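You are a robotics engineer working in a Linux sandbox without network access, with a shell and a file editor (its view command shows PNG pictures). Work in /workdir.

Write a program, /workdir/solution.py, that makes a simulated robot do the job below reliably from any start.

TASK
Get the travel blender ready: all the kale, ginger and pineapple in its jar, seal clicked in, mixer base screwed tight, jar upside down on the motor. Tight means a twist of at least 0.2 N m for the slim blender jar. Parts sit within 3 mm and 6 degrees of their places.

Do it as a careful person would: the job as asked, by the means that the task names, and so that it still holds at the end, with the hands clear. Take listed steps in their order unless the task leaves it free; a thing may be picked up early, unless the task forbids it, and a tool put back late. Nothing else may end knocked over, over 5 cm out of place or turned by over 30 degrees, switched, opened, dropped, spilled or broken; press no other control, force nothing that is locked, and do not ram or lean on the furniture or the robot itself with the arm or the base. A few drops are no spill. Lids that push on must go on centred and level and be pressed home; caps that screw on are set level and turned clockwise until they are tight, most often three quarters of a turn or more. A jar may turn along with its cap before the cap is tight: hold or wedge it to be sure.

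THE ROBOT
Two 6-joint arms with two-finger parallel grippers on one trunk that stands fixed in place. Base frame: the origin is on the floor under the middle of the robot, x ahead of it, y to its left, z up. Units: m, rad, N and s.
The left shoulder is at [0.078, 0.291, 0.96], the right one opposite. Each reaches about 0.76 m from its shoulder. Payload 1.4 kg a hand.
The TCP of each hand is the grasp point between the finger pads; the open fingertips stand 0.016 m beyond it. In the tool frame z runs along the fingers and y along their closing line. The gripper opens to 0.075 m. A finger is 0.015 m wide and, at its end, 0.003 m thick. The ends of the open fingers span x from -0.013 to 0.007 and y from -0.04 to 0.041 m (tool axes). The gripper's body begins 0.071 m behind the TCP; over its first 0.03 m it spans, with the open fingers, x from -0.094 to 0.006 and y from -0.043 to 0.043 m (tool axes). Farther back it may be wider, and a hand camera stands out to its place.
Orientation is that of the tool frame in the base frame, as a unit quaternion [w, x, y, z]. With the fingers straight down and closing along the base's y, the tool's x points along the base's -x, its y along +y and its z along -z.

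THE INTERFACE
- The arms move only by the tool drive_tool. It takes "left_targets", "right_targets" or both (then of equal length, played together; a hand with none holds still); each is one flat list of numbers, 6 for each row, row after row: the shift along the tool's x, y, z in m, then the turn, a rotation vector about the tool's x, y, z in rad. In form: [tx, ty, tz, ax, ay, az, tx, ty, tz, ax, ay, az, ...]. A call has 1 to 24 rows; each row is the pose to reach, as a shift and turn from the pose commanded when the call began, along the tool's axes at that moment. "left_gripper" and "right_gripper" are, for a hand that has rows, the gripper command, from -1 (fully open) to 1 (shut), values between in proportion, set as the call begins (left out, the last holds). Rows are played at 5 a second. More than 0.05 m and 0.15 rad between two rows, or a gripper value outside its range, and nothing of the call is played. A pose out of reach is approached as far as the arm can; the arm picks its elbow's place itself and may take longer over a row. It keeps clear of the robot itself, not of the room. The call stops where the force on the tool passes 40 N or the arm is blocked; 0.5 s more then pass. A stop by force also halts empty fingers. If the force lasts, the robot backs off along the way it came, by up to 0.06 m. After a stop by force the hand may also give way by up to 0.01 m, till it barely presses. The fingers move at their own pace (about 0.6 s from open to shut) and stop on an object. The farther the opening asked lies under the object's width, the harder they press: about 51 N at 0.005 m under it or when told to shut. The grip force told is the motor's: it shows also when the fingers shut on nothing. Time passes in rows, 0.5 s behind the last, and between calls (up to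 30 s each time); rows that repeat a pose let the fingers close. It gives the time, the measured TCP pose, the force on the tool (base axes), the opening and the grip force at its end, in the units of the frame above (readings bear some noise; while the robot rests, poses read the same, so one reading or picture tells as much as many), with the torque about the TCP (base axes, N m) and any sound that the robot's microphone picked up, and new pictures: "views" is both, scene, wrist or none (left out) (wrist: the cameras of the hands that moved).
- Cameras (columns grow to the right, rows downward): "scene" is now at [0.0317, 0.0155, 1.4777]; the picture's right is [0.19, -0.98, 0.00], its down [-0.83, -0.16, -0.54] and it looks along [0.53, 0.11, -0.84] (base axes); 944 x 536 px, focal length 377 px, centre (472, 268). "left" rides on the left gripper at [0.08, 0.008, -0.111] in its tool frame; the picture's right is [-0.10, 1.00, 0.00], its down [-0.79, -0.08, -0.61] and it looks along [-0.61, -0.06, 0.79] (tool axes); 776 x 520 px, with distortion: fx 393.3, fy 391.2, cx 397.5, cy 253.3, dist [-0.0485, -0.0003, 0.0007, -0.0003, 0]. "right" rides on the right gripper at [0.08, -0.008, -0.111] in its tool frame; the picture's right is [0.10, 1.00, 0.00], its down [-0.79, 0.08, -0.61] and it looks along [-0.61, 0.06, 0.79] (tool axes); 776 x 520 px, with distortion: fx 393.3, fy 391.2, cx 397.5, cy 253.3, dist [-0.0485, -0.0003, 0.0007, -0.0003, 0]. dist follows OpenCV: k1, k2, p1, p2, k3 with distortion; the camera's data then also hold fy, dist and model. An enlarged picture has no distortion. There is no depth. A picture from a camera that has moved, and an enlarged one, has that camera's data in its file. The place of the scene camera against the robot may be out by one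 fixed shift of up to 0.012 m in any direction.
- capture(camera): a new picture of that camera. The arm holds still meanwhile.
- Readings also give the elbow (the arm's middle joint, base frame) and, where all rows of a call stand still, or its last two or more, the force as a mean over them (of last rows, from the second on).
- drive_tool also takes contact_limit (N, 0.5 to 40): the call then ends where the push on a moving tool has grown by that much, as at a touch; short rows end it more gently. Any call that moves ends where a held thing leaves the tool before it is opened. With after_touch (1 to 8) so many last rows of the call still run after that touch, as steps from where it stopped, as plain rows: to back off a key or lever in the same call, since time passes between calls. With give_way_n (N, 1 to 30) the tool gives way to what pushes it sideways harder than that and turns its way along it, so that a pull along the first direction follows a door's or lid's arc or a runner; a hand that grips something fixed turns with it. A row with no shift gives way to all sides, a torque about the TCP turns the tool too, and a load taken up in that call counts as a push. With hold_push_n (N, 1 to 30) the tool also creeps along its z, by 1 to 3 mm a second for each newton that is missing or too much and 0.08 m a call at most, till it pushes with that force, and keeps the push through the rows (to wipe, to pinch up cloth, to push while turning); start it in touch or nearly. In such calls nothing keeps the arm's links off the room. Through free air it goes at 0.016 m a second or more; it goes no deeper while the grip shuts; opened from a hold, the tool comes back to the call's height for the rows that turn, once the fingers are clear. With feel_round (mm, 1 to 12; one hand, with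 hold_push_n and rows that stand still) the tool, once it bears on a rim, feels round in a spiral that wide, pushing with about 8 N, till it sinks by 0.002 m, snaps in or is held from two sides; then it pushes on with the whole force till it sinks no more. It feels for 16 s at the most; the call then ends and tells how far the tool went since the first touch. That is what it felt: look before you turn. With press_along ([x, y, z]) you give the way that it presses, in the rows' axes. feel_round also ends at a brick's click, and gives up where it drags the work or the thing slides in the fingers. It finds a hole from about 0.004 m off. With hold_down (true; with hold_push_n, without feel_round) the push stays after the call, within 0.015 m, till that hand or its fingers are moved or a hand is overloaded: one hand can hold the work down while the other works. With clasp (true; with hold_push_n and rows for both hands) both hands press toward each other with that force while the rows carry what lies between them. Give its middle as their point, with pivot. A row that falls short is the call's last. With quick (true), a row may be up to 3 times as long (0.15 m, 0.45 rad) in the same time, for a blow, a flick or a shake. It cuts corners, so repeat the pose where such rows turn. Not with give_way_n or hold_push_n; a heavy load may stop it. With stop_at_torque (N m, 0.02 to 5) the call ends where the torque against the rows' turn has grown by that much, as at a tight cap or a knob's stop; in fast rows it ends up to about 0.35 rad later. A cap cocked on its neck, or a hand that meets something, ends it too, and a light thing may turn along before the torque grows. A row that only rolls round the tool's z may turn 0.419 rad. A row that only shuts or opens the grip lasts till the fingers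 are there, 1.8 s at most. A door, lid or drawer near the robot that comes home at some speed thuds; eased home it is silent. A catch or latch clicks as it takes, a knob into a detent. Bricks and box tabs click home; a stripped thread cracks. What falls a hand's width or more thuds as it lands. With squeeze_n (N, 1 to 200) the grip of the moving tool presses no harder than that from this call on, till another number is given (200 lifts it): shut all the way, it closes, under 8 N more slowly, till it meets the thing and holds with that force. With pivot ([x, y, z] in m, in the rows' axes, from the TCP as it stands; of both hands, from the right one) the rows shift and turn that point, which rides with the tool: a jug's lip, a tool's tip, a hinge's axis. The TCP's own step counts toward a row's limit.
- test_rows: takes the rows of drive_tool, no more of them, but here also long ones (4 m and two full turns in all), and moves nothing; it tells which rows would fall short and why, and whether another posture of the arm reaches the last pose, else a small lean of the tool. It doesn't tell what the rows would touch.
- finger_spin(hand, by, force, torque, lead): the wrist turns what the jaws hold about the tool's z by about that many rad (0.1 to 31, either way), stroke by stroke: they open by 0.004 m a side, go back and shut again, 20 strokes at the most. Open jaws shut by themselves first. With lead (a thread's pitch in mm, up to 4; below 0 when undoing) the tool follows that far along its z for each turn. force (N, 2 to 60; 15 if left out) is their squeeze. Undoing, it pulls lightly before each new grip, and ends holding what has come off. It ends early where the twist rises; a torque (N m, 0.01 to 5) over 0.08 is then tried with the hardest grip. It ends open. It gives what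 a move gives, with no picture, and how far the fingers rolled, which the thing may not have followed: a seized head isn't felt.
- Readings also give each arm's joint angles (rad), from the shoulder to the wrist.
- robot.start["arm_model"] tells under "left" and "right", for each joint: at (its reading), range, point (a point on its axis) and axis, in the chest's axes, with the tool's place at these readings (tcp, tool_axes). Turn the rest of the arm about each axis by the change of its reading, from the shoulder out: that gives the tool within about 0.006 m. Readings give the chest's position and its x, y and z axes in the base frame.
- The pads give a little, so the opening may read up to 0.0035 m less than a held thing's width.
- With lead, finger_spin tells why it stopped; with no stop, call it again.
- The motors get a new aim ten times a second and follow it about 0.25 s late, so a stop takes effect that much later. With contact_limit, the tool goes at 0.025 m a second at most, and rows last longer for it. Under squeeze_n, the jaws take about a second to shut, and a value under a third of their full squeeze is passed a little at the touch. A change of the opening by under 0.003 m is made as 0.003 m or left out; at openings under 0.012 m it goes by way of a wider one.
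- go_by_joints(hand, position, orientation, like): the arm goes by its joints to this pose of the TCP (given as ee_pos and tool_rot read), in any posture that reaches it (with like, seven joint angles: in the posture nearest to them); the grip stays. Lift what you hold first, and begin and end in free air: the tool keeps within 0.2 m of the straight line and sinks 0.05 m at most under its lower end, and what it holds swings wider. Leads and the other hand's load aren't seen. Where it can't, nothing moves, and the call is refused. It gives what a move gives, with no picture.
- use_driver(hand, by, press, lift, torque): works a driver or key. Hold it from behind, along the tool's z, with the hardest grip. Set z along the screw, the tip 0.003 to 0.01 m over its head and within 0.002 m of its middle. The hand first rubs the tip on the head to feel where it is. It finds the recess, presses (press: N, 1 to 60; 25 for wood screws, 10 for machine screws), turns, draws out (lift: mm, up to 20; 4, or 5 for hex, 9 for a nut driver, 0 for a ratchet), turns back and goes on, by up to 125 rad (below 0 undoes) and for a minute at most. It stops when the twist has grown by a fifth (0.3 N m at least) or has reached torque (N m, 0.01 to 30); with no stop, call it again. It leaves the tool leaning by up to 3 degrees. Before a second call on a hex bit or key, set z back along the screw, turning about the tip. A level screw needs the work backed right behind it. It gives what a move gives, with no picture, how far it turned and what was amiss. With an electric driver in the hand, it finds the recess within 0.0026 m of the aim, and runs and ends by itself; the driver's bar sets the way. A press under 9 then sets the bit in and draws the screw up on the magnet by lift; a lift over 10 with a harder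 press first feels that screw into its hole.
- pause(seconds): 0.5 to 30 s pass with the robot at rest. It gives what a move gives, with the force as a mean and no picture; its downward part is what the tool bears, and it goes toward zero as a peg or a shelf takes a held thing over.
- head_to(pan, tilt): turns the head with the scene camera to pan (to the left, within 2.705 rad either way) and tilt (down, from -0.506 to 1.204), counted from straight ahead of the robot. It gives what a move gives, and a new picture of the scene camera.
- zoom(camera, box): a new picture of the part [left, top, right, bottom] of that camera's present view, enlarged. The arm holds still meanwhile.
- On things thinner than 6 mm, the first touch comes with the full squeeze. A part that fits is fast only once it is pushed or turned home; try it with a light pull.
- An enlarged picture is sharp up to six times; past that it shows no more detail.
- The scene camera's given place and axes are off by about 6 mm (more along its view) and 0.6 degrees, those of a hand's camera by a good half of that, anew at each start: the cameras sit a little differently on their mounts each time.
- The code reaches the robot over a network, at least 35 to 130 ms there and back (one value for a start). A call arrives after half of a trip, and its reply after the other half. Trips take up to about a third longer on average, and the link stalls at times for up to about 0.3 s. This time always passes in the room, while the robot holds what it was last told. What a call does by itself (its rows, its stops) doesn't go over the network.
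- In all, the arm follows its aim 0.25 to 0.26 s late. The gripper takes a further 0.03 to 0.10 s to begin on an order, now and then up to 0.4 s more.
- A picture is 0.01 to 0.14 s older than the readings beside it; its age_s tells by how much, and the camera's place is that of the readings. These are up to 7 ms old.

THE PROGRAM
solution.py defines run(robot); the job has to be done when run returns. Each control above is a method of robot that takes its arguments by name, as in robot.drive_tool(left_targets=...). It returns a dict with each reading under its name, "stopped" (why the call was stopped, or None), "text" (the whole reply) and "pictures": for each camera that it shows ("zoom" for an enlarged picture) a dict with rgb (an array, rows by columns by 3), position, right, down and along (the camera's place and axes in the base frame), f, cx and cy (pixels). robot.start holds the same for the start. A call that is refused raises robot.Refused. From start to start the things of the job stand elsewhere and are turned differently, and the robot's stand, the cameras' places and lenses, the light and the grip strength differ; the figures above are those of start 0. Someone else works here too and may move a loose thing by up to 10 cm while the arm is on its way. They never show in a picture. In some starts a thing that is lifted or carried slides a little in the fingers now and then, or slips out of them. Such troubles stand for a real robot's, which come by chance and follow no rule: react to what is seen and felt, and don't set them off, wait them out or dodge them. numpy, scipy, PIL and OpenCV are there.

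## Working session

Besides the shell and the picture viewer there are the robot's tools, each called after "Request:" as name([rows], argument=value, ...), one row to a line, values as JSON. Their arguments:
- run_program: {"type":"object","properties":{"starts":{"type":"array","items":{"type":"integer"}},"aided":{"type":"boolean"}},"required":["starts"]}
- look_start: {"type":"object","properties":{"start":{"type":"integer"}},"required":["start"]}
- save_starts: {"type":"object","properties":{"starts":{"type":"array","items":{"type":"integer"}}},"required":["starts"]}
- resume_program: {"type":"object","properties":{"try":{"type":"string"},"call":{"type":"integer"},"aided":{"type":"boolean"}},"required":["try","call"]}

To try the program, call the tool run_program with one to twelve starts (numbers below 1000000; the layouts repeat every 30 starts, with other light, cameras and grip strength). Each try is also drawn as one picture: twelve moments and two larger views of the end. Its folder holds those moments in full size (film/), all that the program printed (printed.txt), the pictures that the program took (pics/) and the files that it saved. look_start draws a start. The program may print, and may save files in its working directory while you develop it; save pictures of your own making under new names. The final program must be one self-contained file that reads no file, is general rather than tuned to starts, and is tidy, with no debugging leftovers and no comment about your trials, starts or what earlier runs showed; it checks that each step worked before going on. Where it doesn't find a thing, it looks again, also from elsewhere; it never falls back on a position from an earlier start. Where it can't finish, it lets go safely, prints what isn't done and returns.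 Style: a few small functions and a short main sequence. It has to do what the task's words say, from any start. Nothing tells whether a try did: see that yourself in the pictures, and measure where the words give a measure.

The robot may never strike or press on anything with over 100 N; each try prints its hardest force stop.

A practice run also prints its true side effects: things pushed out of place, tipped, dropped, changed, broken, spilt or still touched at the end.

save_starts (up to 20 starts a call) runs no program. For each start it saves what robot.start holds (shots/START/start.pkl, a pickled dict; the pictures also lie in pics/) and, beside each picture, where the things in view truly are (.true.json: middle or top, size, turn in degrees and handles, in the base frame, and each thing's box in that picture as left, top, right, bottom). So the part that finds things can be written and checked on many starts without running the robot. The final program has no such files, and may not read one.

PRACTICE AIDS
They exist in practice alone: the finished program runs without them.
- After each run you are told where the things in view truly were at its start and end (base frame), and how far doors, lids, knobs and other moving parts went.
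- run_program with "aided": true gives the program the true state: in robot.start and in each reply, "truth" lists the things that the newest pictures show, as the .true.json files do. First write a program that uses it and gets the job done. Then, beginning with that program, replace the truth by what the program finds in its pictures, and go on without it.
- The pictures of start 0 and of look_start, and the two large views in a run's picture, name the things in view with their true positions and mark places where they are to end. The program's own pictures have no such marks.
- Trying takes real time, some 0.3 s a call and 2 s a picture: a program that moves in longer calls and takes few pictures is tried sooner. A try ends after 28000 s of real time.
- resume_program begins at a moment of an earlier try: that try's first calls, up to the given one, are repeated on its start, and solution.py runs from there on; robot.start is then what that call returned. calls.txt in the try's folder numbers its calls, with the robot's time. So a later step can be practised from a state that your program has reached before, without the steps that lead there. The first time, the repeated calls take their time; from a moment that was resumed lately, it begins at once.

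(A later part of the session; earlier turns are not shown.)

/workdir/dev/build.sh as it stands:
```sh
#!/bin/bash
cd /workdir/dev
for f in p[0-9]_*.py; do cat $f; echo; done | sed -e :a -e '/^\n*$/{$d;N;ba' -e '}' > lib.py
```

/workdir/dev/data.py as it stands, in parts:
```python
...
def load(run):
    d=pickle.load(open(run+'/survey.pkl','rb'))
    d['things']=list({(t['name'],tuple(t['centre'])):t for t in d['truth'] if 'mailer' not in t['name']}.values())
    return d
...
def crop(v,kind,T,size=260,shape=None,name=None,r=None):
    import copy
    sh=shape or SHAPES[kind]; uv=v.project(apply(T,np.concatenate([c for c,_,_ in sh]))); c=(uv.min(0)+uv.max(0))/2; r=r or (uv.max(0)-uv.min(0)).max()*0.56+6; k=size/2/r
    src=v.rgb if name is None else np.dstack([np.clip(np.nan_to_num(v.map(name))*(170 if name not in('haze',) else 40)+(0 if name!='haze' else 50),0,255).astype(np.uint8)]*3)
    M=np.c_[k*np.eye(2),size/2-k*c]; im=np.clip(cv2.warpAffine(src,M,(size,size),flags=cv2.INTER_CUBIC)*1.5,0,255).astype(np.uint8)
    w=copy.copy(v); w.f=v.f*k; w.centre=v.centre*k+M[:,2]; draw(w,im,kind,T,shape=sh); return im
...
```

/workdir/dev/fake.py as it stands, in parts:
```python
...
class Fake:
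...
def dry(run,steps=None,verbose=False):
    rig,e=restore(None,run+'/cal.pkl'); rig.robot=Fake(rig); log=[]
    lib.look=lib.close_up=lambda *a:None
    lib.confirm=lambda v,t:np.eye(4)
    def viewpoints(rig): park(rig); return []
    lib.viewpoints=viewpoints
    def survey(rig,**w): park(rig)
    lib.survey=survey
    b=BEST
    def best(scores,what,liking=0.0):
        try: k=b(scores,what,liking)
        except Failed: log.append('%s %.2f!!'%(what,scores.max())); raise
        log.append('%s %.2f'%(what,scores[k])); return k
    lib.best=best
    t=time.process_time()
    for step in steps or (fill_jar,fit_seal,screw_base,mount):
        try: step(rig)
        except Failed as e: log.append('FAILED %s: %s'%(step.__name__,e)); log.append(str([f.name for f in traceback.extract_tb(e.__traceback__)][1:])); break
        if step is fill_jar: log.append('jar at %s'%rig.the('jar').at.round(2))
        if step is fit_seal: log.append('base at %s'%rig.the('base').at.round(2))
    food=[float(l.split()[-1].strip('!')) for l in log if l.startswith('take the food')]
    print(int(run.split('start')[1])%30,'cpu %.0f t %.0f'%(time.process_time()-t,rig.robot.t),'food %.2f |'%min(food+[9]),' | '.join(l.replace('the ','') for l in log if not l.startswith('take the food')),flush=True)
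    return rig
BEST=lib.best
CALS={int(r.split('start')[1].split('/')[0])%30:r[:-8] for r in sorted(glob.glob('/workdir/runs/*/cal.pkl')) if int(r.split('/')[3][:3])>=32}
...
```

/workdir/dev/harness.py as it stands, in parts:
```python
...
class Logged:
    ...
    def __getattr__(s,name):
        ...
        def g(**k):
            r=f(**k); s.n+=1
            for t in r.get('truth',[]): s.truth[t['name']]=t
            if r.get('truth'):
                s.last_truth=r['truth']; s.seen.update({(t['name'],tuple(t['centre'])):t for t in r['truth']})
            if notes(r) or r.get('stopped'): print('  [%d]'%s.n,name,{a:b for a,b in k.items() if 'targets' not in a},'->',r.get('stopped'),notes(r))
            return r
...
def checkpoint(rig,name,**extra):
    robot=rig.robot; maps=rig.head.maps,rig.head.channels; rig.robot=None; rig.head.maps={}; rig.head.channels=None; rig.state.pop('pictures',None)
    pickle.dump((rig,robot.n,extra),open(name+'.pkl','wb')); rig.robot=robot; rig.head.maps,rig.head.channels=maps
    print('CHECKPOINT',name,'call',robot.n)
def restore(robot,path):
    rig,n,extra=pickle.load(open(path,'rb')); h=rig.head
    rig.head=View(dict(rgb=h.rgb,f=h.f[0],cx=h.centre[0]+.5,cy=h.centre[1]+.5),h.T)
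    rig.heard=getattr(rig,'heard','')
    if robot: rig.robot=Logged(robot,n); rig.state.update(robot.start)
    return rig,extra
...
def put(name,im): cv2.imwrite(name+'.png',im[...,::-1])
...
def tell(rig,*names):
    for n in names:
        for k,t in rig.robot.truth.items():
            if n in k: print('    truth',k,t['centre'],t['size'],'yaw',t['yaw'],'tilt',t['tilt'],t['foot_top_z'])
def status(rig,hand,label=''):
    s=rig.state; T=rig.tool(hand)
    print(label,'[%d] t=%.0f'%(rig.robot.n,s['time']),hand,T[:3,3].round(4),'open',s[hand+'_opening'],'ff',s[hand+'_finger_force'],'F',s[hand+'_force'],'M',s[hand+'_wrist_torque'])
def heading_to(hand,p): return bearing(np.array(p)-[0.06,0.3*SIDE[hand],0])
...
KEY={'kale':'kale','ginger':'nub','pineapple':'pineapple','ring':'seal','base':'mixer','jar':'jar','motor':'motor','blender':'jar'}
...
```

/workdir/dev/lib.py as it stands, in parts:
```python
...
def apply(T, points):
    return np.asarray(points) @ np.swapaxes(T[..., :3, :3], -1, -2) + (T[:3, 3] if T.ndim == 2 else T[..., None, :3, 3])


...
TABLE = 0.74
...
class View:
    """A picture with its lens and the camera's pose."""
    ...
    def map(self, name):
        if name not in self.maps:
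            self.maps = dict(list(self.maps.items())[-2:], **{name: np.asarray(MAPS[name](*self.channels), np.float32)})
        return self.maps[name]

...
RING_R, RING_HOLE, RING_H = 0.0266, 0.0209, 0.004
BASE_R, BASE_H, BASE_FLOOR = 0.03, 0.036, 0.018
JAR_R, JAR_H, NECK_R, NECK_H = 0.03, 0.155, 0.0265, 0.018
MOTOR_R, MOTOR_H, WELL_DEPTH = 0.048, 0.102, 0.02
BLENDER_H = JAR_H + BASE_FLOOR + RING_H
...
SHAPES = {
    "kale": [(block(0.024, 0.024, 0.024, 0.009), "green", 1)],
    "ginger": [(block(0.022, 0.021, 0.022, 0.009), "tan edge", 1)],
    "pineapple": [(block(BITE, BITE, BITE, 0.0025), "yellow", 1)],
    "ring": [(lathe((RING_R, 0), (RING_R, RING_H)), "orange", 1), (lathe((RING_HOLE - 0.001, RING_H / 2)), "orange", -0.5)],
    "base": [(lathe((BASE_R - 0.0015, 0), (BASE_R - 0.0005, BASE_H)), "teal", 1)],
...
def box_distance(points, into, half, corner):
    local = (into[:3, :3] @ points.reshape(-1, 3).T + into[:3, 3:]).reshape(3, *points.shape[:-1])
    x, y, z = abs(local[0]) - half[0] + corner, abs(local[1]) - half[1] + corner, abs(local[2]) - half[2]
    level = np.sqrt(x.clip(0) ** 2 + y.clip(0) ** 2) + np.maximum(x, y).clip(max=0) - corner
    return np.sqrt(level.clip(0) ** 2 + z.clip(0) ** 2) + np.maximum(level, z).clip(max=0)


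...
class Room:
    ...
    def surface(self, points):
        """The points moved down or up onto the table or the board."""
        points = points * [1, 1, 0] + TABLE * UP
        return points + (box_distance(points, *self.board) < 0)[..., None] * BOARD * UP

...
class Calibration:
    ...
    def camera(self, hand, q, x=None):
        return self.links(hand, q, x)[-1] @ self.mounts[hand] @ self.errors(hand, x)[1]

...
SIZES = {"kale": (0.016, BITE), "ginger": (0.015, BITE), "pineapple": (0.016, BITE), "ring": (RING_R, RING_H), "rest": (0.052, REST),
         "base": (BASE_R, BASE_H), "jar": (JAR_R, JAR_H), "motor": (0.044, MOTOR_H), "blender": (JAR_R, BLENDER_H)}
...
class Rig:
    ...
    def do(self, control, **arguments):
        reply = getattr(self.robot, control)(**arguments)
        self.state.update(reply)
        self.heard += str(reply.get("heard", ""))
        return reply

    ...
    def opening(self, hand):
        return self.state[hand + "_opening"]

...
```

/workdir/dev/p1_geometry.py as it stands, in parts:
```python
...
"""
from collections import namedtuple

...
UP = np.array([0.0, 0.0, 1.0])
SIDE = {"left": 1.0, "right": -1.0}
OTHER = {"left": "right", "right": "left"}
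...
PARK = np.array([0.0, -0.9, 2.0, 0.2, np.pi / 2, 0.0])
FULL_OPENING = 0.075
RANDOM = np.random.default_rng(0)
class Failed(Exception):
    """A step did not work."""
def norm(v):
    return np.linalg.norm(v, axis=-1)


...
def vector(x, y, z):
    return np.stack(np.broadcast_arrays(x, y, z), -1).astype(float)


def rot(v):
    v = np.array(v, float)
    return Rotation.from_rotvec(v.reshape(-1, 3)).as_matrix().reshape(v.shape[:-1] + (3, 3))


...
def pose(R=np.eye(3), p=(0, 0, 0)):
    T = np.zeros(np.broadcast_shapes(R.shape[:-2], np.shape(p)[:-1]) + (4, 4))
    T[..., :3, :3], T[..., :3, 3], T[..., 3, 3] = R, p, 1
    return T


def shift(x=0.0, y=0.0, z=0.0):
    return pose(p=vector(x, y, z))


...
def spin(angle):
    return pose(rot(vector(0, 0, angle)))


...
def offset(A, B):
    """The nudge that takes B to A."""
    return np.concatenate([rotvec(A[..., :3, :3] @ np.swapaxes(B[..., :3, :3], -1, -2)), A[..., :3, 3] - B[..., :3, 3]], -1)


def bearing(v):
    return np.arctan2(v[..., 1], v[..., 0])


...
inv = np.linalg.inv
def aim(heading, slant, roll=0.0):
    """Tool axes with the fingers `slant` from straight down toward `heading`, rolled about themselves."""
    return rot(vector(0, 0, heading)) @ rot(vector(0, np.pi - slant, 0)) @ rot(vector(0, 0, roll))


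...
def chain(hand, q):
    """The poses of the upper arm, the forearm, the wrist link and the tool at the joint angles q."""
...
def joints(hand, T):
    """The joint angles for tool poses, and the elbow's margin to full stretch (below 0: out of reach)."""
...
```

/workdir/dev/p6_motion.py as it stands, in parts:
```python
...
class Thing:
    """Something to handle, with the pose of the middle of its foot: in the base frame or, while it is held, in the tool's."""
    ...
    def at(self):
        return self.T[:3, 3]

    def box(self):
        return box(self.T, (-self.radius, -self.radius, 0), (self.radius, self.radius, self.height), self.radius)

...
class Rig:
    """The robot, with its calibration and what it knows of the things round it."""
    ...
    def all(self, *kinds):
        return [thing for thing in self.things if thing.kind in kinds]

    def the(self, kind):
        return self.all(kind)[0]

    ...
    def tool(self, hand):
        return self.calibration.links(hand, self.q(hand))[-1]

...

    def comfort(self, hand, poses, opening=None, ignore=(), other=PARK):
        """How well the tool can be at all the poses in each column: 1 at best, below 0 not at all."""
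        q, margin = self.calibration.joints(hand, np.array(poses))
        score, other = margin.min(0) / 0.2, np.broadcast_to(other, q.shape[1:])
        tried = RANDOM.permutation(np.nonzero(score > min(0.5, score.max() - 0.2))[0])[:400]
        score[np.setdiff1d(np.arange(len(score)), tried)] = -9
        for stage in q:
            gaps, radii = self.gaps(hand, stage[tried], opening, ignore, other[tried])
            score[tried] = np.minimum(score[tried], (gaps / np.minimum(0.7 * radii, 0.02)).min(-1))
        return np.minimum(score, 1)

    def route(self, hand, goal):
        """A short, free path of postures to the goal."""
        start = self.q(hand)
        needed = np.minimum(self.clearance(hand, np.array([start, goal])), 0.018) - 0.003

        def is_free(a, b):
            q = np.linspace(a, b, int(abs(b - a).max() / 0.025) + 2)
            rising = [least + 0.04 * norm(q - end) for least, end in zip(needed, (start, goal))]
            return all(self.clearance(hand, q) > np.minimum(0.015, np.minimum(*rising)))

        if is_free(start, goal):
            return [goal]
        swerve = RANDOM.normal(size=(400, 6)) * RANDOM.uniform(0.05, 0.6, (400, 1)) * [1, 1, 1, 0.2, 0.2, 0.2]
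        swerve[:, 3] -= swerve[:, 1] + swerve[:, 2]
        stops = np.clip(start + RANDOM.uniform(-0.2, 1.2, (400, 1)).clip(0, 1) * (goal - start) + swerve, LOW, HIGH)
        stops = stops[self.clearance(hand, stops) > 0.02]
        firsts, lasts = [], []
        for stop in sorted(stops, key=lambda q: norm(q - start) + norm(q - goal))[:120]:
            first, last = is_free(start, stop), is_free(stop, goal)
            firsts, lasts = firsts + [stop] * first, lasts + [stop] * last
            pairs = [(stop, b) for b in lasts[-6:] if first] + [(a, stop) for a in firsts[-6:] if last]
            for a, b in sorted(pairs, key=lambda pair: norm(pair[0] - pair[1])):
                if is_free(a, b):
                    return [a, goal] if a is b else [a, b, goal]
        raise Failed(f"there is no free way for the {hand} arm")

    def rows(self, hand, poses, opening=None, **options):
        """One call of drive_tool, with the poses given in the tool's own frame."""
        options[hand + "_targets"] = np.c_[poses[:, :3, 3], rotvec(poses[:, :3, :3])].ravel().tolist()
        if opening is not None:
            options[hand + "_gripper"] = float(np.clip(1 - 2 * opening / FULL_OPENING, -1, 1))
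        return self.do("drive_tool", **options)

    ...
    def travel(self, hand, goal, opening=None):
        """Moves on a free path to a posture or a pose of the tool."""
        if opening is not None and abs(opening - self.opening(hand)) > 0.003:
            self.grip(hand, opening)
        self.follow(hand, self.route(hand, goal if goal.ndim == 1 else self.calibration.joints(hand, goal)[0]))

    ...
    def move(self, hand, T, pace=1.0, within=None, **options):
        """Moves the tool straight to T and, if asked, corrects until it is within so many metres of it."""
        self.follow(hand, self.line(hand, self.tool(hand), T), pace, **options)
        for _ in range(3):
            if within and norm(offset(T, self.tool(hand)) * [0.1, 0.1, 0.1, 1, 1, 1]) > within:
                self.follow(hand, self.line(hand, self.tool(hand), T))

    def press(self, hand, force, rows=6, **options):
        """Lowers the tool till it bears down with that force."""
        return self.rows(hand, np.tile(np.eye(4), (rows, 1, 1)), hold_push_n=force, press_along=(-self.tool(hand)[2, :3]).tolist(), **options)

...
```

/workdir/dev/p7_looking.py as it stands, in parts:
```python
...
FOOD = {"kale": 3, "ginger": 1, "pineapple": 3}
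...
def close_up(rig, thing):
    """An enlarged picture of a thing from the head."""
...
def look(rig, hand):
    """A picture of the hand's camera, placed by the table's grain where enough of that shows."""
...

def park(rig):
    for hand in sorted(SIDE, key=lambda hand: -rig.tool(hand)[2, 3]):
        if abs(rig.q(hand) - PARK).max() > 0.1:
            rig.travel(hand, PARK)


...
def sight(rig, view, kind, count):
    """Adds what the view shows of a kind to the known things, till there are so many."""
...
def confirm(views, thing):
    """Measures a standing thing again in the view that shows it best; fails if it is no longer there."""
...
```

```bash
cd /workdir/dev; python3 - <<'E'
s=open('p6_motion.py').read()
a=s.index('    def comfort('); b=s.index('    def route(')
s=s[:a]+'''    def ease(self, hand, poses):
        """How far the joints keep from their limits at all the poses in each column: 1 at best, below 0 out of reach."""
        return np.minimum(self.calibration.joints(hand, np.array(poses))[1].min(0) / 0.2, 1)

    def comfort(self, hand, poses, opening=None, ignore=(), other=PARK, limit=1.0):
        """Like `ease`, but also counts the room round the arm. Only some hundred of the likeliest columns are rated."""
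        score = np.minimum(self.ease(hand, poses), limit)
        tried = np.argsort(-score - RANDOM.uniform(0, 0.5 * np.clip(score.max(), 0, 1), len(score)))[:250]
        rated, other = np.full(len(score), -99.0), np.broadcast_to(other, (len(score), 6))[tried]
        for stage in poses:
            gaps, radii = self.gaps(hand, self.calibration.joints(hand, stage[tried])[0], opening, ignore, other)
            score[tried] = np.minimum(score[tried], (gaps / np.minimum(0.7 * radii, 0.02)).min(-1))
        rated[tried] = score[tried]
        return rated

'''+s[b:]
open('p6_motion.py','w').write(s)
s=open('p7_looking.py').read()
s=s.replace('''def park(rig):
    for hand in sorted(SIDE, key=lambda hand: -rig.tool(hand)[2, 3]):''','''def park(rig, *hands):
    for hand in sorted(hands or SIDE, key=lambda hand: -rig.tool(hand)[2, 3]):''')
open('p7_looking.py','w').write(s)
E
cat > p8_handling.py <<'E'
# ---------------------------------------------------------------- taking, setting down and handing over

FLIP = pose(rot([np.pi, 0, 0]))
BACK, LIFT = shift(z=-0.06), shift(z=0.04)
ANY_TURN, WORK_AREA = (-np.pi, np.pi), ((0.2, 0.55), (-0.35, 0.35))
Grip = namedtuple("Grip", "slants heights rolls depth opening squeeze width")
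GRIPS = {"ring": Grip((0.1, 1.1), (0, 0), (-0.4, 0.4), 0.0165, 0.019, 12, 0.005),
         "base": Grip((0, 1.0), (0.02, 0.022), (0, 0), 0.006, FULL_OPENING, 30, 0.059),
         "jar": Grip((0.7, 1.6), (0.06, 0.12), (0, 0), 0.006, FULL_OPENING, 40, 0.059),
         "blender": Grip((0.7, 1.6), (0.075, 0.12), (0, 0), 0.006, FULL_OPENING, 45, 0.059),
         **dict.fromkeys(FOOD, Grip((0, 1.0), (0.0115, 0.015), (-1.8, 1.8), 0.009, 0.044, 4.5, 0.022))}


def choose(rate, *ranges):
    """Tries values within the ranges at random, then round the best ones. Gives what `rate` tells of the best: its score comes first."""
    low, high = np.transpose(ranges)
    tries = RANDOM.uniform(low, high, (2000 * len(ranges), len(ranges)))
    for spread in (0.07, 0.03, 0.012, 0.005, 0):
        results = rate(*tries.T)
        order = np.argsort(-results[0])
        if results[0].max() > 0.9 or results[0].max() < -60 * spread:
            break
        tries = np.r_[tries[order[:8]], tries[order[:8].repeat(24)] + spread * (high - low) * RANDOM.normal(size=(192, len(ranges)))].clip(low, high)
    return [result[order[0]] for result in results]


def either_hand(rate, *ranges):
    """Like `choose`, for the hand that does it best, which is given right after the score."""
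    (score, *results), hand = max(((choose(partial(rate, hand), *ranges), hand) for hand in SIDE), key=lambda found: found[0][0])
    return score, hand, *results


def insist(choice, what):
    if choice[0] <= 0:
        raise Failed(f"there is no room to {what}")
    return choice[1:]


def ways_to_hold(kind):
    return ANY_TURN, *GRIPS[kind][:3]


def hold(kind, heading, slant, height, roll):
    """Poses of the tool round a thing, in its own frame, and how well each is liked."""
    T = pose(aim(heading, slant, roll * (kind in FOOD)), vector(0, 0, height))
    liking = 1 - 0.15 * (slant - GRIPS[kind].slants[0]) * (kind != "jar") - 0.6 * abs(T[:, 2, 1])
    if kind == "pineapple":
        liking -= 0.5 * np.sin(2 * bearing(T[:, :3, 1])) ** 2
    if kind == "ring":
        wall = spin(heading + roll + np.sign(roll) * np.pi / 2)[:, :3, 0] * (RING_R + RING_HOLE) / 2
        T, liking = shift(*wall.T) @ shift(z=0.005 * np.sin(slant)) @ T, liking - abs(roll)
    return T @ shift(z=-GRIPS[kind].depth), liking.clip(0.1)


def reach(rig, hand, thing, *places, limit=1.0):
    """The comfort with which the hand can be at the grasps, come to them and lift the thing there."""
    stages = [stage for G in places for stage in (G, G @ BACK, LIFT @ G)]
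    return rig.comfort(hand, stages, GRIPS[thing.kind].opening, [thing] + rig.all("rest") * (thing.kind == "ring"), limit=limit)


def best_grasp(rig, hand, thing):
    def rate(*way):
        H, liking = hold(thing.kind, *way)
        return reach(rig, hand, thing, thing.T @ H) * liking, thing.T @ H

    return choose(rate, *ways_to_hold(thing.kind))


def close_on(rig, hand, thing, G):
    """Goes the last of the way to the grasp G and shuts the fingers on the thing; gives its pose in the tool's frame."""
    grip = GRIPS[thing.kind]
    rig.move(hand, G @ shift(z=-0.006), 0.6, within=0.002)
    rig.move(hand, G, 0.4, within=0.001)
    grasped = inv(rig.tool(hand)) @ thing.T
    if abs(rig.grip(hand, 0, grip.squeeze) - grip.width) > min(0.007, grip.width / 2):
        rig.grip(hand, grip.opening)
        rig.move(hand, G @ BACK, 0.6)
        raise Failed(f"the fingers did not close on the {thing.kind}")
    grasped[1, 3] = (inv(G) @ thing.T)[1, 3]
    return grasped


def grasp(rig, hand, thing, G):
    """Goes to a standing thing, looks at it once more and takes hold of it."""
    park(rig, OTHER[hand])
    rig.travel(hand, G @ BACK, GRIPS[thing.kind].opening)
    views = [look(rig, hand)] + ([close_up(rig, thing)] if thing.height > 0.1 else [])
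    G = confirm(views, thing) @ G
    rig.held[hand], thing.T = thing, close_on(rig, hand, thing, G)
    rig.things.remove(thing)


def take(rig, hand, thing, G):
    grasp(rig, hand, thing, G)
    rig.move(hand, LIFT @ rig.tool(hand), 0.6)


def let_go(rig, hand, way=BACK):
    """Opens the fingers and draws them back."""
    thing, rig.held[hand] = rig.held[hand], None
    rig.grip(hand, GRIPS[thing.kind].opening)
    rig.move(hand, rig.tool(hand) @ way, 0.6)


def leave(rig, hand):
    """Lets go of a thing that stands on the table."""
    thing = rig.held[hand]
    T = rig.tool(hand) @ thing.T
    thing.T = shift(*rig.room.surface(T[:3, 3])) @ spin(bearing(T[:3, 0]))
    rig.things.append(thing)
    let_go(rig, hand)


def set_down(rig, hand, G):
    rig.travel(hand, LIFT @ G)
    rig.move(hand, shift(z=0.005) @ G, 0.5, within=0.0015)
    rig.press(hand, 2)
    leave(rig, hand)


def footing(rig, thing, x, y):
    """The places on the table or the board, and how well the thing can stand at each: level, with room round it."""
    spots = rig.room.surface(vector(x, y, 0))
    level = np.minimum(abs(box_distance(spots * [1, 1, 0] + (TABLE - 0.045) * UP, *rig.room.board)), -box_distance(spots - 0.1 * UP, *rig.room.table) - 0.02)
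    room = np.min([box_distance(spots, *b) for b in rig.room.boxes + [t.box() for t in rig.things if t is not thing]], 0)
    return spots, np.minimum((level - 0.033) / 0.008, (room - 0.04) / 0.05)


def relocate(rig, thing, spot):
    """Moves a thing to another place on the table."""
    def rate(hand, turn, *way):
        H, liking = hold(thing.kind, *way)
        here, there = thing.T @ H, shift(*spot) @ spin(turn) @ H
        return reach(rig, hand, thing, here, there) * liking, here, there

    hand, here, there = insist(either_hand(rate, ANY_TURN, *ways_to_hold(thing.kind)), f"move the {thing.kind}")
    take(rig, hand, thing, here)
    set_down(rig, hand, there)


def hand_over(rig, giver, new_hold):
    """The other hand takes the held thing, with a hold given in the thing's frame and free to turn about its axis."""
    taker, thing = OTHER[giver], rig.held[giver]

    def rate(x, y, z, heading, slant, roll, turn):
        takes = pose(aim(-SIDE[taker] * heading, slant, roll), vector(x, y, z))
        gives = takes @ inv(thing.T @ spin(turn) @ new_hold)
        comfort = rig.comfort(giver, [gives, gives @ BACK], FULL_OPENING, limit=rig.ease(taker, [takes, takes @ BACK]))
        comfort = rig.comfort(taker, [takes, takes @ BACK], FULL_OPENING, [thing], rig.calibration.joints(giver, gives)[0], comfort)
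        return comfort * (1.84 - z - 0.3 * abs(np.sum(takes[:, :3, 1] * gives[:, :3, 1], 1))), gives, takes, spin(turn) @ new_hold

    choice = choose(rate, (0.27, 0.48), (-0.12, 0.12), (0.84, 1.05), (0.3, 2.0), (0.2, 1.8), (-1.7, 1.7), ANY_TURN)
    gives, takes, new_hold = insist(choice, f"hand the {thing.kind} over")
    rig.travel(giver, gives)
    rig.travel(taker, takes @ BACK, FULL_OPENING)
    offered = Thing(thing.kind, rig.tool(giver) @ thing.T)
    rig.held[taker] = Thing(thing.kind, close_on(rig, taker, offered, offered.T @ new_hold))
    let_go(rig, giver)
    park(rig, giver)
E
cat > p9_steps.py <<'E'
# ---------------------------------------------------------------- the steps of the job

HOLDER, TURNER = "right", "left"
BASE_HOLD = shift(z=0.008)
ON_JAR = shift(z=BLENDER_H) @ FLIP
STROKE = 1.6


def best_drop(rig, hand):
    """The pose of the tool that holds a piece just over the jar's mouth."""
    def rate(heading, slant, height):
        G = shift(*rig.the("jar").at) @ hold("kale", heading, slant, JAR_H + height, 0)[0]
        return rig.comfort(hand, [G, LIFT @ G], GRIPS["kale"].opening) * (1.2 - 15 * height - 0.15 * slant), G

    return choose(rate, ANY_TURN, (0, 0.9), (0.012, 0.022))


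def screwing(rig, spots, limit, turn, *way):
    """The comfort of screwing at the spots, the grasps that hold the jar and the poses at which the strokes begin."""
    holds, firsts = shift(*spots.T) @ hold("jar", *way)[0], shift(*spots.T) @ spin(turn) @ ON_JAR @ BASE_HOLD
    strokes = [firsts @ spin(angle) for angle in np.linspace(0, STROKE, 4)] + [LIFT @ firsts, LIFT @ firsts @ spin(STROKE)]
    ignore = [*rig.all("jar", "base", *FOOD), *rig.held.values()]
    comfort = rig.comfort(HOLDER, [holds, holds @ BACK], FULL_OPENING, ignore, limit=np.minimum(limit, rig.ease(TURNER, strokes)))
    return rig.comfort(TURNER, strokes, FULL_OPENING, ignore, rig.calibration.joints(HOLDER, holds)[0], comfort), holds, firsts


def bring_jar(rig):
    """Stands the jar where both hands can work at it."""
    jar = rig.the("jar")

    def rate(x, y, *rest):
        spots, limit = footing(rig, jar, x, y)
        limit = np.minimum(limit, (0.66 - norm(vector(x - 0.06, abs(y) + 0.3, 0))) / 0.03)
        return screwing(rig, spots, limit, *rest)[0], spots

    relocate(rig, jar, *insist(choose(rate, *WORK_AREA, ANY_TURN, *ways_to_hold("jar")), "stand the jar"))
    park(rig)
    confirm([close_up(rig, jar)], jar)


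def next_piece(rig):
    """A piece of food that is easy to take or else the easiest, with the hand and the grasp for it."""
    choices = []
    for hand, piece in sorted(product(SIDE, rig.all(*FOOD)), key=lambda pair: norm(pair[1].at - [0.1, 0.3 * SIDE[pair[0]], TABLE])):
        choices.append((*best_grasp(rig, hand, piece), hand, piece))
        if choices[-1][0] > 0.8:
            break
    return insist(max(choices, key=lambda choice: choice[0]), "take the food")


def put_in(rig):
    """Drops a piece of food into the jar."""
    jar = rig.the("jar")
    G, hand, piece = next_piece(rig)
    (drop,) = insist(best_drop(rig, hand), "reach over the jar")
    take(rig, hand, piece, G)
    rig.travel(hand, LIFT @ drop)
    drop = confirm([look(rig, hand), close_up(rig, jar)], jar) @ drop
    rig.move(hand, drop, 0.6, within=0.0012)
    let_go(rig, hand, inv(drop) @ LIFT @ drop)
    rig.missing[piece.kind] -= 1


def fill_jar(rig):
    survey(rig, motor=1, jar=1, base=1, ring=1, **rig.missing)
    rig.things += [Thing("rest", shift(*rig.room.surface(rig.the("ring").at)))] * (not rig.all("rest"))
    if min(best_drop(rig, hand)[0] for hand in SIDE) < 0.5 or not rig.brought:
        bring_jar(rig)
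        rig.brought = True
    while rig.all(*FOOD):
        put_in(rig)
    for _, view in zip(range(3), viewpoints(rig)):
        for kind in FOOD:
            sight(rig, view, kind, 3)
    if rig.all(*FOOD):
        rig.missing = {kind: len(rig.all(kind)) for kind in FOOD}
        raise Failed("some food still lies on the table")


def over_base(at, heading, slant, height, behind=0.0):
    """The pose of the tool with the lowest corners of the fingertips so high over the rim of a base that stands there."""
    return shift(*(at + BASE_H * UP).T) @ spin(heading) @ pose(aim(0, slant), vector(-behind, 0, height)) @ shift(x=-0.005 * (slant > 0), z=-0.016)


def sealing(rig, at, limit, heading, side):
    """How well the hand can sweep over the rim in two directions and press into the bore; and these directions."""
    across = heading + np.sign(side) * np.pi / 2
    stages = [over_base(at, way, 0, height) for way in (heading, across) for height in (0, 0.04)] + [over_base(at, heading, 0.22, -0.014, 0.007)]
    return rig.comfort(HOLDER, stages, 0.07, rig.all("base"), limit=limit), heading, across


def bring_base(rig):
    """Stands the base where the seal can be pressed in, unless it does already."""
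    base = rig.the("base")

    def rate(x, y, *rest):
        spots, limit = footing(rig, base, x, y)
        return sealing(rig, spots, limit, *rest)[0], spots

    if choose(partial(sealing, rig, base.at, 1.0), ANY_TURN, (-1, 1))[0] < 0.4:
        relocate(rig, base, *insist(choose(rate, *WORK_AREA, ANY_TURN, (-1, 1)), "stand the base"))


def lay_seal(rig):
    """Takes the ring by its wall and lets it go on the rim of the base."""
    ring, base = rig.the("ring"), rig.the("base")

    def rate(hand, turn, heading, slant, height, roll):
        (H, liking), (settled, _) = hold("ring", heading, slant, height, roll), hold("ring", heading, slant, height, roll * 1e-6)
        here, there = ring.T @ H, shift(*base.at) @ shift(z=BASE_H + 0.002) @ spin(turn) @ settled
        return rig.comfort(hand, [here, here @ BACK, there, LIFT @ there], GRIPS["ring"].opening, [ring, base, *rig.all("rest")]) * liking, here, there

    hand, here, there = insist(either_hand(rate, ANY_TURN, *ways_to_hold("ring")), "move the ring")
    grasp(rig, hand, ring, here)
    rig.move(hand, rig.tool(hand) @ shift(z=-0.04), 0.6)
    rig.travel(hand, LIFT @ there)
    G = confirm([look(rig, hand)], base) @ there
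    G = shift(*(base.at - (G @ ring.T)[:3, 3])[:2]) @ G
    rig.move(hand, shift(z=0.006) @ G, 0.5, within=0.001)
    rig.move(hand, G, 0.4, within=0.001)
    rig.held[hand] = None
    rig.grip(hand, 0.014)
    rig.move(hand, LIFT @ G, 0.5)


def sweep_rim(rig, base, heading):
    """Shuts the fingers just over the rim, so that a ring that hangs on it drops in."""
    rig.move(HOLDER, over_base(base.at, heading, 0, 0.02), opening=0.072)
    for height in np.arange(0.0005, 0.008, 0.0015):
        rig.move(HOLDER, over_base(base.at, heading, 0, height), 0.5, within=0.0008)
        passed = rig.grip(HOLDER, 0.049, 5) < 0.056
        rig.grip(HOLDER, 0.068)
        if passed:
            break
    rig.move(HOLDER, over_base(base.at, heading, 0, 0.025))


def press_seal(rig):
    base = rig.the("base")
    heading, across = insist(choose(partial(sealing, rig, base.at, 1.0), ANY_TURN, (-1, 1)), "press the seal in")
    park(rig, TURNER)
    rig.travel(HOLDER, over_base(base.at, across, 0, 0.04))
    confirm([look(rig, HOLDER)], base)
    sweep_rim(rig, base, across)
    sweep_rim(rig, base, heading)
    rig.move(HOLDER, over_base(base.at, heading, 0.22, 0.03, 0.007), opening=0.041)
    confirm([look(rig, HOLDER)], base)
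    rig.move(HOLDER, over_base(base.at, heading, 0.22, 0.002, 0.007), 0.5, within=0.0007)
    rig.heard = ""
    for force in (10, 16, 22):
        if "snap" not in rig.heard:
            rig.press(HOLDER, force, 14)
    rig.grip(HOLDER, 0.0378)
    rig.move(HOLDER, over_base(base.at, heading, 0.22, 0.04, 0.007), 0.5)
    if "snap" not in rig.heard:
        raise Failed("the seal did not click")


def fit_seal(rig):
    survey(rig, motor=1, jar=1, base=1, ring=1)
    bring_base(rig)
    lay_seal(rig)
    press_seal(rig)


def turn_base_over(rig):
    """Brings the base into the turning hand with its mouth away from the palm."""
    base = rig.the("base")
    take(rig, HOLDER, base, *insist(best_grasp(rig, HOLDER, base), "take the base"))
    hand_over(rig, HOLDER, BASE_HOLD)


def stroke(rig, **options):
    """Turns the base clockwise; gives the angle, and whether the twist ended the turn."""
    before = rig.tool(TURNER)
    q = rig.calibration.joints(TURNER, before @ spin(np.linspace(0, STROKE, 21)[1:]))[0]
    reply = rig.rows(TURNER, inv(chain(TURNER, rig.q(TURNER))[-1]) @ chain(TURNER, q)[-1], stop_at_torque=0.35, **options)
    return -offset(rig.tool(TURNER), before)[2], bool(reply["stopped"])


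def screw_base(rig):
    survey(rig, motor=1, jar=1, base=1)
    turn_base_over(rig)
    jar, base = rig.the("jar"), rig.held[TURNER]
    spot = jar.at.copy()
    steady, first = insist(choose(partial(screwing, rig, spot, 1.0), ANY_TURN, *ways_to_hold("jar")), "screw the base on")
    grasp(rig, HOLDER, jar, steady)

    def seat():
        return shift(*((rig.tool(HOLDER) @ jar.T)[:3, 3] - spot)[:2]) @ first

    G = seat() @ inv(BASE_HOLD)
    G = G @ spin(bearing((BASE_HOLD @ base.T)[:3, 0])) @ inv(base.T)
    rig.travel(TURNER, shift(z=0.045) @ G)
    rig.move(TURNER, shift(z=0.02) @ G, 0.5, within=0.0007)
    rig.press(TURNER, 4, 12)
    print("on", (rig.tool(TURNER)[:3, 3] - G[:3, 3]) * 1000)
    total, stops = 0, 0
    for count in range(12):
        angle, stopped = stroke(rig, **({"hold_push_n": 4} if count == 0 else {}))
        total, stops = total + angle, (stops + 1) * stopped
        print("stroke", angle, stopped, rig.state[TURNER + "_wrist_torque"], rig.state[HOLDER + "_wrist_torque"])
        rig.grip(TURNER, FULL_OPENING)
        rig.move(TURNER, shift(z=0.032) @ rig.tool(TURNER))
        if stops > 1 and angle < 0.5:
            break
        rig.move(TURNER, shift(z=0.03) @ seat(), within=0.002)
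        rig.move(TURNER, seat(), 0.6, within=0.0015)
        rig.grip(TURNER, 0, 30)
    rig.held[TURNER] = None
    park(rig, TURNER)
    rig.held[HOLDER] = Thing("blender", jar.T)
    leave(rig, HOLDER)


def mount(rig):
    survey(rig, motor=1, blender=1)
    blender, motor = rig.the("blender"), rig.the("motor")
    goal = shift(*motor.at) @ shift(z=MOTOR_H - WELL_DEPTH) @ ON_JAR

    def rate(hand, heading, slant):
        H = pose(aim(heading, slant - np.pi), vector(0, 0, 0.022)) @ shift(z=-0.002)
        G = goal @ H
        return rig.comfort(hand, [G, G @ BACK, shift(z=0.06) @ G], FULL_OPENING, [blender]) * (1 - 0.2 * abs(slant - 0.4)), G, H

    hand, G, new_hold = insist(either_hand(rate, ANY_TURN, (0, 1.2)), "reach over the motor")
    take(rig, OTHER[hand], blender, *insist(best_grasp(rig, OTHER[hand], blender), "take the jar"))
    hand_over(rig, OTHER[hand], new_hold)
    rig.travel(hand, shift(z=0.06) @ G)
    blender = rig.held[hand]
    goal = confirm([close_up(rig, motor)], motor) @ goal
    G = goal @ spin(bearing((inv(goal) @ G @ blender.T)[:3, 0])) @ inv(blender.T)
    rig.move(hand, shift(z=0.032) @ G, 0.5, within=0.001)
    rig.press(hand, 5, 14)
    print("in", (rig.tool(hand)[:3, 3] - G[:3, 3]) * 1000)
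    let_go(rig, hand)
    park(rig)


def run(robot):
    rig = Rig(robot)
    rig.missing, rig.brought = dict(FOOD), False
    for step in (calibrate, fill_jar, fit_seal, screw_base, mount):
        step(rig)
E
sed -i 's/^from collections import namedtuple/from collections import namedtuple\nfrom functools import partial\nfrom itertools import product/' p1_geometry.py; ./build.sh
python3 - <<'E'
s=open('fake.py').read()
a=s.index('    b=BEST'); b=s.index('    t=time.process_time()')
s=s[:a]+'''    def insist(c,what):
        log.append('%s %.2f'%(what,c[0])); return INSIST(c,what)
    lib.insist=insist
'''+s[b:]
s=s.replace('BEST=lib.best','INSIST=lib.insist').replace("if not l.startswith('take the food')","if not l.startswith(('take the food','reach over the jar'))").replace("l.startswith('take the food')]","l.startswith(('take the food','reach over the jar'))]")
open('fake.py','w').write(s)
E
cat > dry.sh <<'E'
#!/bin/bash
cd /workdir/dev; ./build.sh; a=(); b=(); i=0; for k in "$@"; do if ((i%2)); then b+=($k); else a+=($k); fi; ((i++)); done
python3 fake.py ${a[@]} > /tmp/a.txt 2>&1 & if ((${#b[@]})); then python3 fake.py ${b[@]} > /tmp/b.txt 2>&1; else : > /tmp/b.txt; fi; wait; cat /tmp/a.txt /tmp/b.txt | sort -n -s
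E
chmod +x dry.sh; ./dry.sh 0 1 2 3 4 5 6 7 8 9
```

```text
0 cpu 9 t 370 food 0.91 | stand jar 1.00 | move jar 1.00 | jar at [0.3  0.22 0.75] | stand base 1.00 | move base 1.00 | move ring 0.83 | press seal in 1.00 | base at [0.34 0.04 0.74] | take base 1.00 | hand base over 0.77 | screw base on 0.98 | reach over motor 0.96 | take jar 1.00 | hand blender over 0.91
1 cpu 10 t 342 food 0.91 | stand jar 1.00 | move jar 1.00 | jar at [0.36 0.2  0.75] | move ring 0.07 | press seal in 0.94 | base at [ 0.48 -0.11  0.74] | take base 1.00 | hand base over 0.86 | screw base on 1.00 | reach over motor 0.96 | take jar 1.00 | hand blender over 0.95
2 cpu 11 t 363 food 0.85 | stand jar 0.98 | move jar 1.00 | jar at [0.33 0.22 0.75] | stand base 1.00 | move base 1.00 | move ring 0.97 | press seal in 1.00 | base at [0.34 0.02 0.74] | take base 1.00 | hand base over 0.84 | screw base on 0.92 | reach over motor 1.00 | take jar 1.00 | hand blender over 0.94
3 cpu 10 t 372 food 0.98 | stand jar 0.99 | move jar 1.00 | jar at [0.38 0.24 0.75] | stand base 0.91 | move base 0.97 | move ring 0.89 | press seal in 1.00 | base at [0.37 0.06 0.74] | take base 1.00 | hand base over 0.82 | screw base on 0.94 | reach over motor 0.97 | take jar 1.00 | hand blender over 0.91
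4 cpu 12 t 356 food 0.69 | stand jar 0.91 | move jar 1.00 | jar at [0.34 0.16 0.75] | stand base 1.00 | move base 0.97 | move ring 0.88 | press seal in 1.00 | base at [ 0.44 -0.12  0.74] | take base 1.00 | hand base over 0.79 | screw base on 0.91 | reach over motor 0.94 | take jar 1.00 | hand blender over 0.91
5 cpu 10 t 378 food 0.90 | stand jar 0.81 | move jar 1.00 | jar at [0.31 0.28 0.75] | stand base 1.00 | move base 0.95 | move ring 0.98 | press seal in 1.00 | base at [0.41 0.02 0.74] | take base 1.00 | hand base over 0.78 | screw base on 0.93 | reach over motor 0.96 | take jar 0.99 | hand blender over 0.90
6 cpu 8 t 357 food 0.84 | stand jar 0.94 | move jar 1.00 | jar at [0.31 0.15 0.75] | move ring 0.98 | press seal in 1.00 | base at [ 0.31 -0.04  0.74] | take base 1.00 | hand base over 0.79 | screw base on 0.91 | reach over motor 0.97 | take jar 1.00 | hand blender over 0.97
7 cpu 10 t 341 food 0.91 | stand jar 1.00 | move jar 1.00 | jar at [0.29 0.24 0.75] | move ring 0.90 | press seal in 1.00 | base at [0.32 0.06 0.74] | take base 1.00 | hand base over 0.80 | screw base on 1.00 | reach over motor 0.95 | take jar 1.00 | hand blender over 0.90
8 cpu 10 t 365 food 0.82 | stand jar 0.60 | move jar 1.00 | jar at [0.34 0.16 0.75] | stand base 1.00 | move base 0.96 | move ring 0.90 | press seal in 1.00 | base at [ 0.45 -0.06  0.74] | take base 1.00 | hand base over 0.81 | screw base on 0.92 | reach over motor 0.99 | take jar 1.00 | hand blender over 0.89
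9 cpu 10 t 359 food 0.95 | stand jar 1.00 | move jar 1.00 | jar at [0.35 0.24 0.75] | stand base 0.80 | move base 0.97 | move ring 0.91 | press seal in 0.82 | base at [0.39 0.04 0.74] | take base 1.00 | hand base over 0.83 | screw base on 1.00 | reach over motor 0.97 | take jar 1.00 | hand blender over 0.92
```

```bash
cd /workdir/dev; cat > trial.py <<'E'
"""runs lib with tracing; long log in log.txt, crops in sheet*.png, views in views.pkl"""
from harness import *
import harness,data,traceback,builtins,resource
LOG=[None]; RIG=[None]; DEPTH=[0]
def log(*a):
    if LOG[0] is None: LOG[0]=open('log.txt','w',buffering=1)
    r=RIG[0]; builtins.print('[%3d %3.0fs]'%(r.robot.n,r.state['time']) if r and r.robot else '',' '*DEPTH[0],*a,file=LOG[0])
harness.print=log
def both(*a): log(*a); builtins.print(*a)
lib.print=both if os.environ.get('LOUD') else log
def short(a):
    if isinstance(a,Thing): return '%s@%s'%(a.kind,a.at.round(3))
    if isinstance(a,str): return a
    if isinstance(a,np.ndarray) and a.shape==(4,4): return 'T%s z%s'%(a[:3,3].round(3),a[:3,2].round(2))
    return ''
def traced(name,after=None):
    f=getattr(lib,name)
    def g(*a,**k):
        log(name,*filter(None,map(short,a)),k or ''); DEPTH[0]+=1
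        try: r=f(*a,**k)
        except Failed as e:
            if not hasattr(e,'told'): e.told=1; both('  !',name,'call',RIG[0].robot.n,e)
            raise
        finally: DEPTH[0]-=1
        if after: after(r,*a)
        return r
    setattr(lib,name,g)
CROPS=[]; VIEWS=[]
def keep(label,v,kind,T,score=0):
    rig=RIG[0]; im=data.crop(v,kind,T,200); cv2.putText(im,'%d %s %.2f'%(rig.robot.n,label,score),(3,14),0,0.45,(255,0,255),1); CROPS.append(im)
    ims=CROPS+[0*im]*(-len(CROPS)%8)
    for k in range(0,len(ims),40):
        if k+40>=len(CROPS): put('crops%d'%(k//40),np.vstack([np.hstack(ims[i:i+8]) for i in range(k,min(k+40,len(ims)),8)]))
    pickle.dump(dict(label=label,n=rig.robot.n,kind=kind,T=T,png=cv2.imencode('.png',v.rgb)[1],cam=v.T,f=v.f,centre=v.centre,dist=v.dist,wood=v.wood,truth=getattr(rig.robot,'last_truth',None),
                     tools={h:rig.tool(h) for h in SIDE},open={h:rig.opening(h) for h in SIDE}),open('views.pkl','ab'))
FIT=lib.fit
def fit(views,shape,T,spread,*a,**k):
    s,T2=FIT(views,shape,T,spread,*a,**k); caller=sys._getframe(1)
    while caller.f_code.co_name.startswith('<'): caller=caller.f_back
    if caller.f_code.co_name!='search':
        kind=[k for k in SHAPES if SHAPES[k] is shape][0]; log('fit',kind,'%.2f'%s,'moved',(offset(T2,T)*[57,57,57,1000,1000,1000]).round(1),error(kind,T2))
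        for v in views: keep(caller.f_code.co_name[:7],v,kind,T2,s)
    return s,T2
def error(kind,T):
    rig=RIG[0]; c=[np.array(u['centre']) for u in getattr(rig.robot,'last_truth',[]) if KEY.get(kind,'?') in u['name']]
    return 'err %s'%((min(((apply(T,[0,0,SIZES['jar' if kind=='blender' else kind][1]/2])-p) for p in c),key=norm))*1000-getattr(rig,'off',0)).round(0) if c else ''
def peek(rig,hand,label):
    """development only: the held thing against the truth"""
    t=rig.held[hand]; p=rig.do('capture',camera=hand)['pictures'][hand]; v=View(p,rig.calibration.camera(hand,rig.q(hand)),rig.wood[hand]); T=rig.tool(hand)@t.T
    keep(label,v,t.kind,T); log('in hand',t.kind,error(t.kind,T),'open',rig.opening(hand),rig.state[hand+'_finger_force'])
def surveyed(r,rig):
    if rig.robot.seen and not hasattr(rig,'off'):
        truth=list(rig.robot.seen.values()); rig.off=np.median([min(((t.at+t.height/2*UP-np.array(u['centre'])) for u in truth if KEY[t.kind] in u['name']),key=norm) for t in rig.things if t.kind in KEY],0)*1000
        checkpoint(rig,'cal',truth=truth)
    log('things',' '.join(short(t) for t in rig.things))
def instrument(peeks=True):
    lib.fit=fit
    ins=lib.insist
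    def insist(c,what): log('plan',what,'%.2f'%c[0]); return ins(c,what)
    lib.insist=insist
    for n in NAMES:
        if hasattr(lib,n): traced(n,AFTER.get(n) if peeks or n=='survey' else None)
    for n in STEPS: traced(n,lambda r,rig,n=n:checkpoint(rig,n))
    lg=lib.let_go
    def let_go(rig,hand,*a):
        if peeks and rig.held[hand]: peek(rig,hand,'release')
        return lg(rig,hand,*a)
    lib.let_go=let_go
NAMES='survey grasp take leave set_down relocate hand_over bring_jar put_in bring_base lay_seal sweep_rim press_seal turn_base_over close_on recover'.split()
STEPS='fill_jar fit_seal screw_base mount'.split()
AFTER=dict(survey=surveyed,take=lambda r,rig,hand,*a:peek(rig,hand,'taken'),hand_over=lambda r,rig,giver,*a:peek(rig,OTHER[giver],'handed'),
           sweep_rim=lambda r,rig,base,*a:(keep('swept',lib.look(rig,'right'),'base',base.T),tell(rig,'seal','mixer')),
           lay_seal=lambda r,rig:(keep('laid',lib.close_up(rig,rig.the('base')),'base',rig.the('base').T),tell(rig,'seal','mixer')))
def trial(robot,resume=None,steps=None,peeks=True):
    instrument(peeks); R=lib.Rig
    try:
        if resume:
            RIG[0]=rig=restore(robot,resume)[0]
            for s in steps: getattr(lib,s)(rig) if isinstance(s,str) else s(rig)
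        else:
            def make(robot): RIG[0]=R(robot); return RIG[0]
            lib.Rig=make; R.__qualname__='Rig0'; lib.Rig0=R; lib.run(Logged(robot))
    except Exception as e:
        log(traceback.format_exc()); both('ENDED',repr(e),[f.name for f in traceback.extract_tb(e.__traceback__) if f.name not in('g','trial')])
    both('cpu %.0f rss %d MB'%(time.process_time(),resource.getrusage(0).ru_maxrss/1000))
E
python3 - <<'E'
s=open('harness.py').read()
s=s.replace("rig,n,extra=pickle.load(open(path,'rb'))","lib.Rig0=getattr(lib,'Rig0',lib.Rig); rig,n,extra=pickle.load(open(path,'rb'))")
open('harness.py','w').write(s)
E
cd ..; cat > solution.py <<'E'
import sys; sys.path.insert(0,'/workdir/dev')
from trial import *
def run(robot): trial(robot)
E
```

```text
(no output)
```

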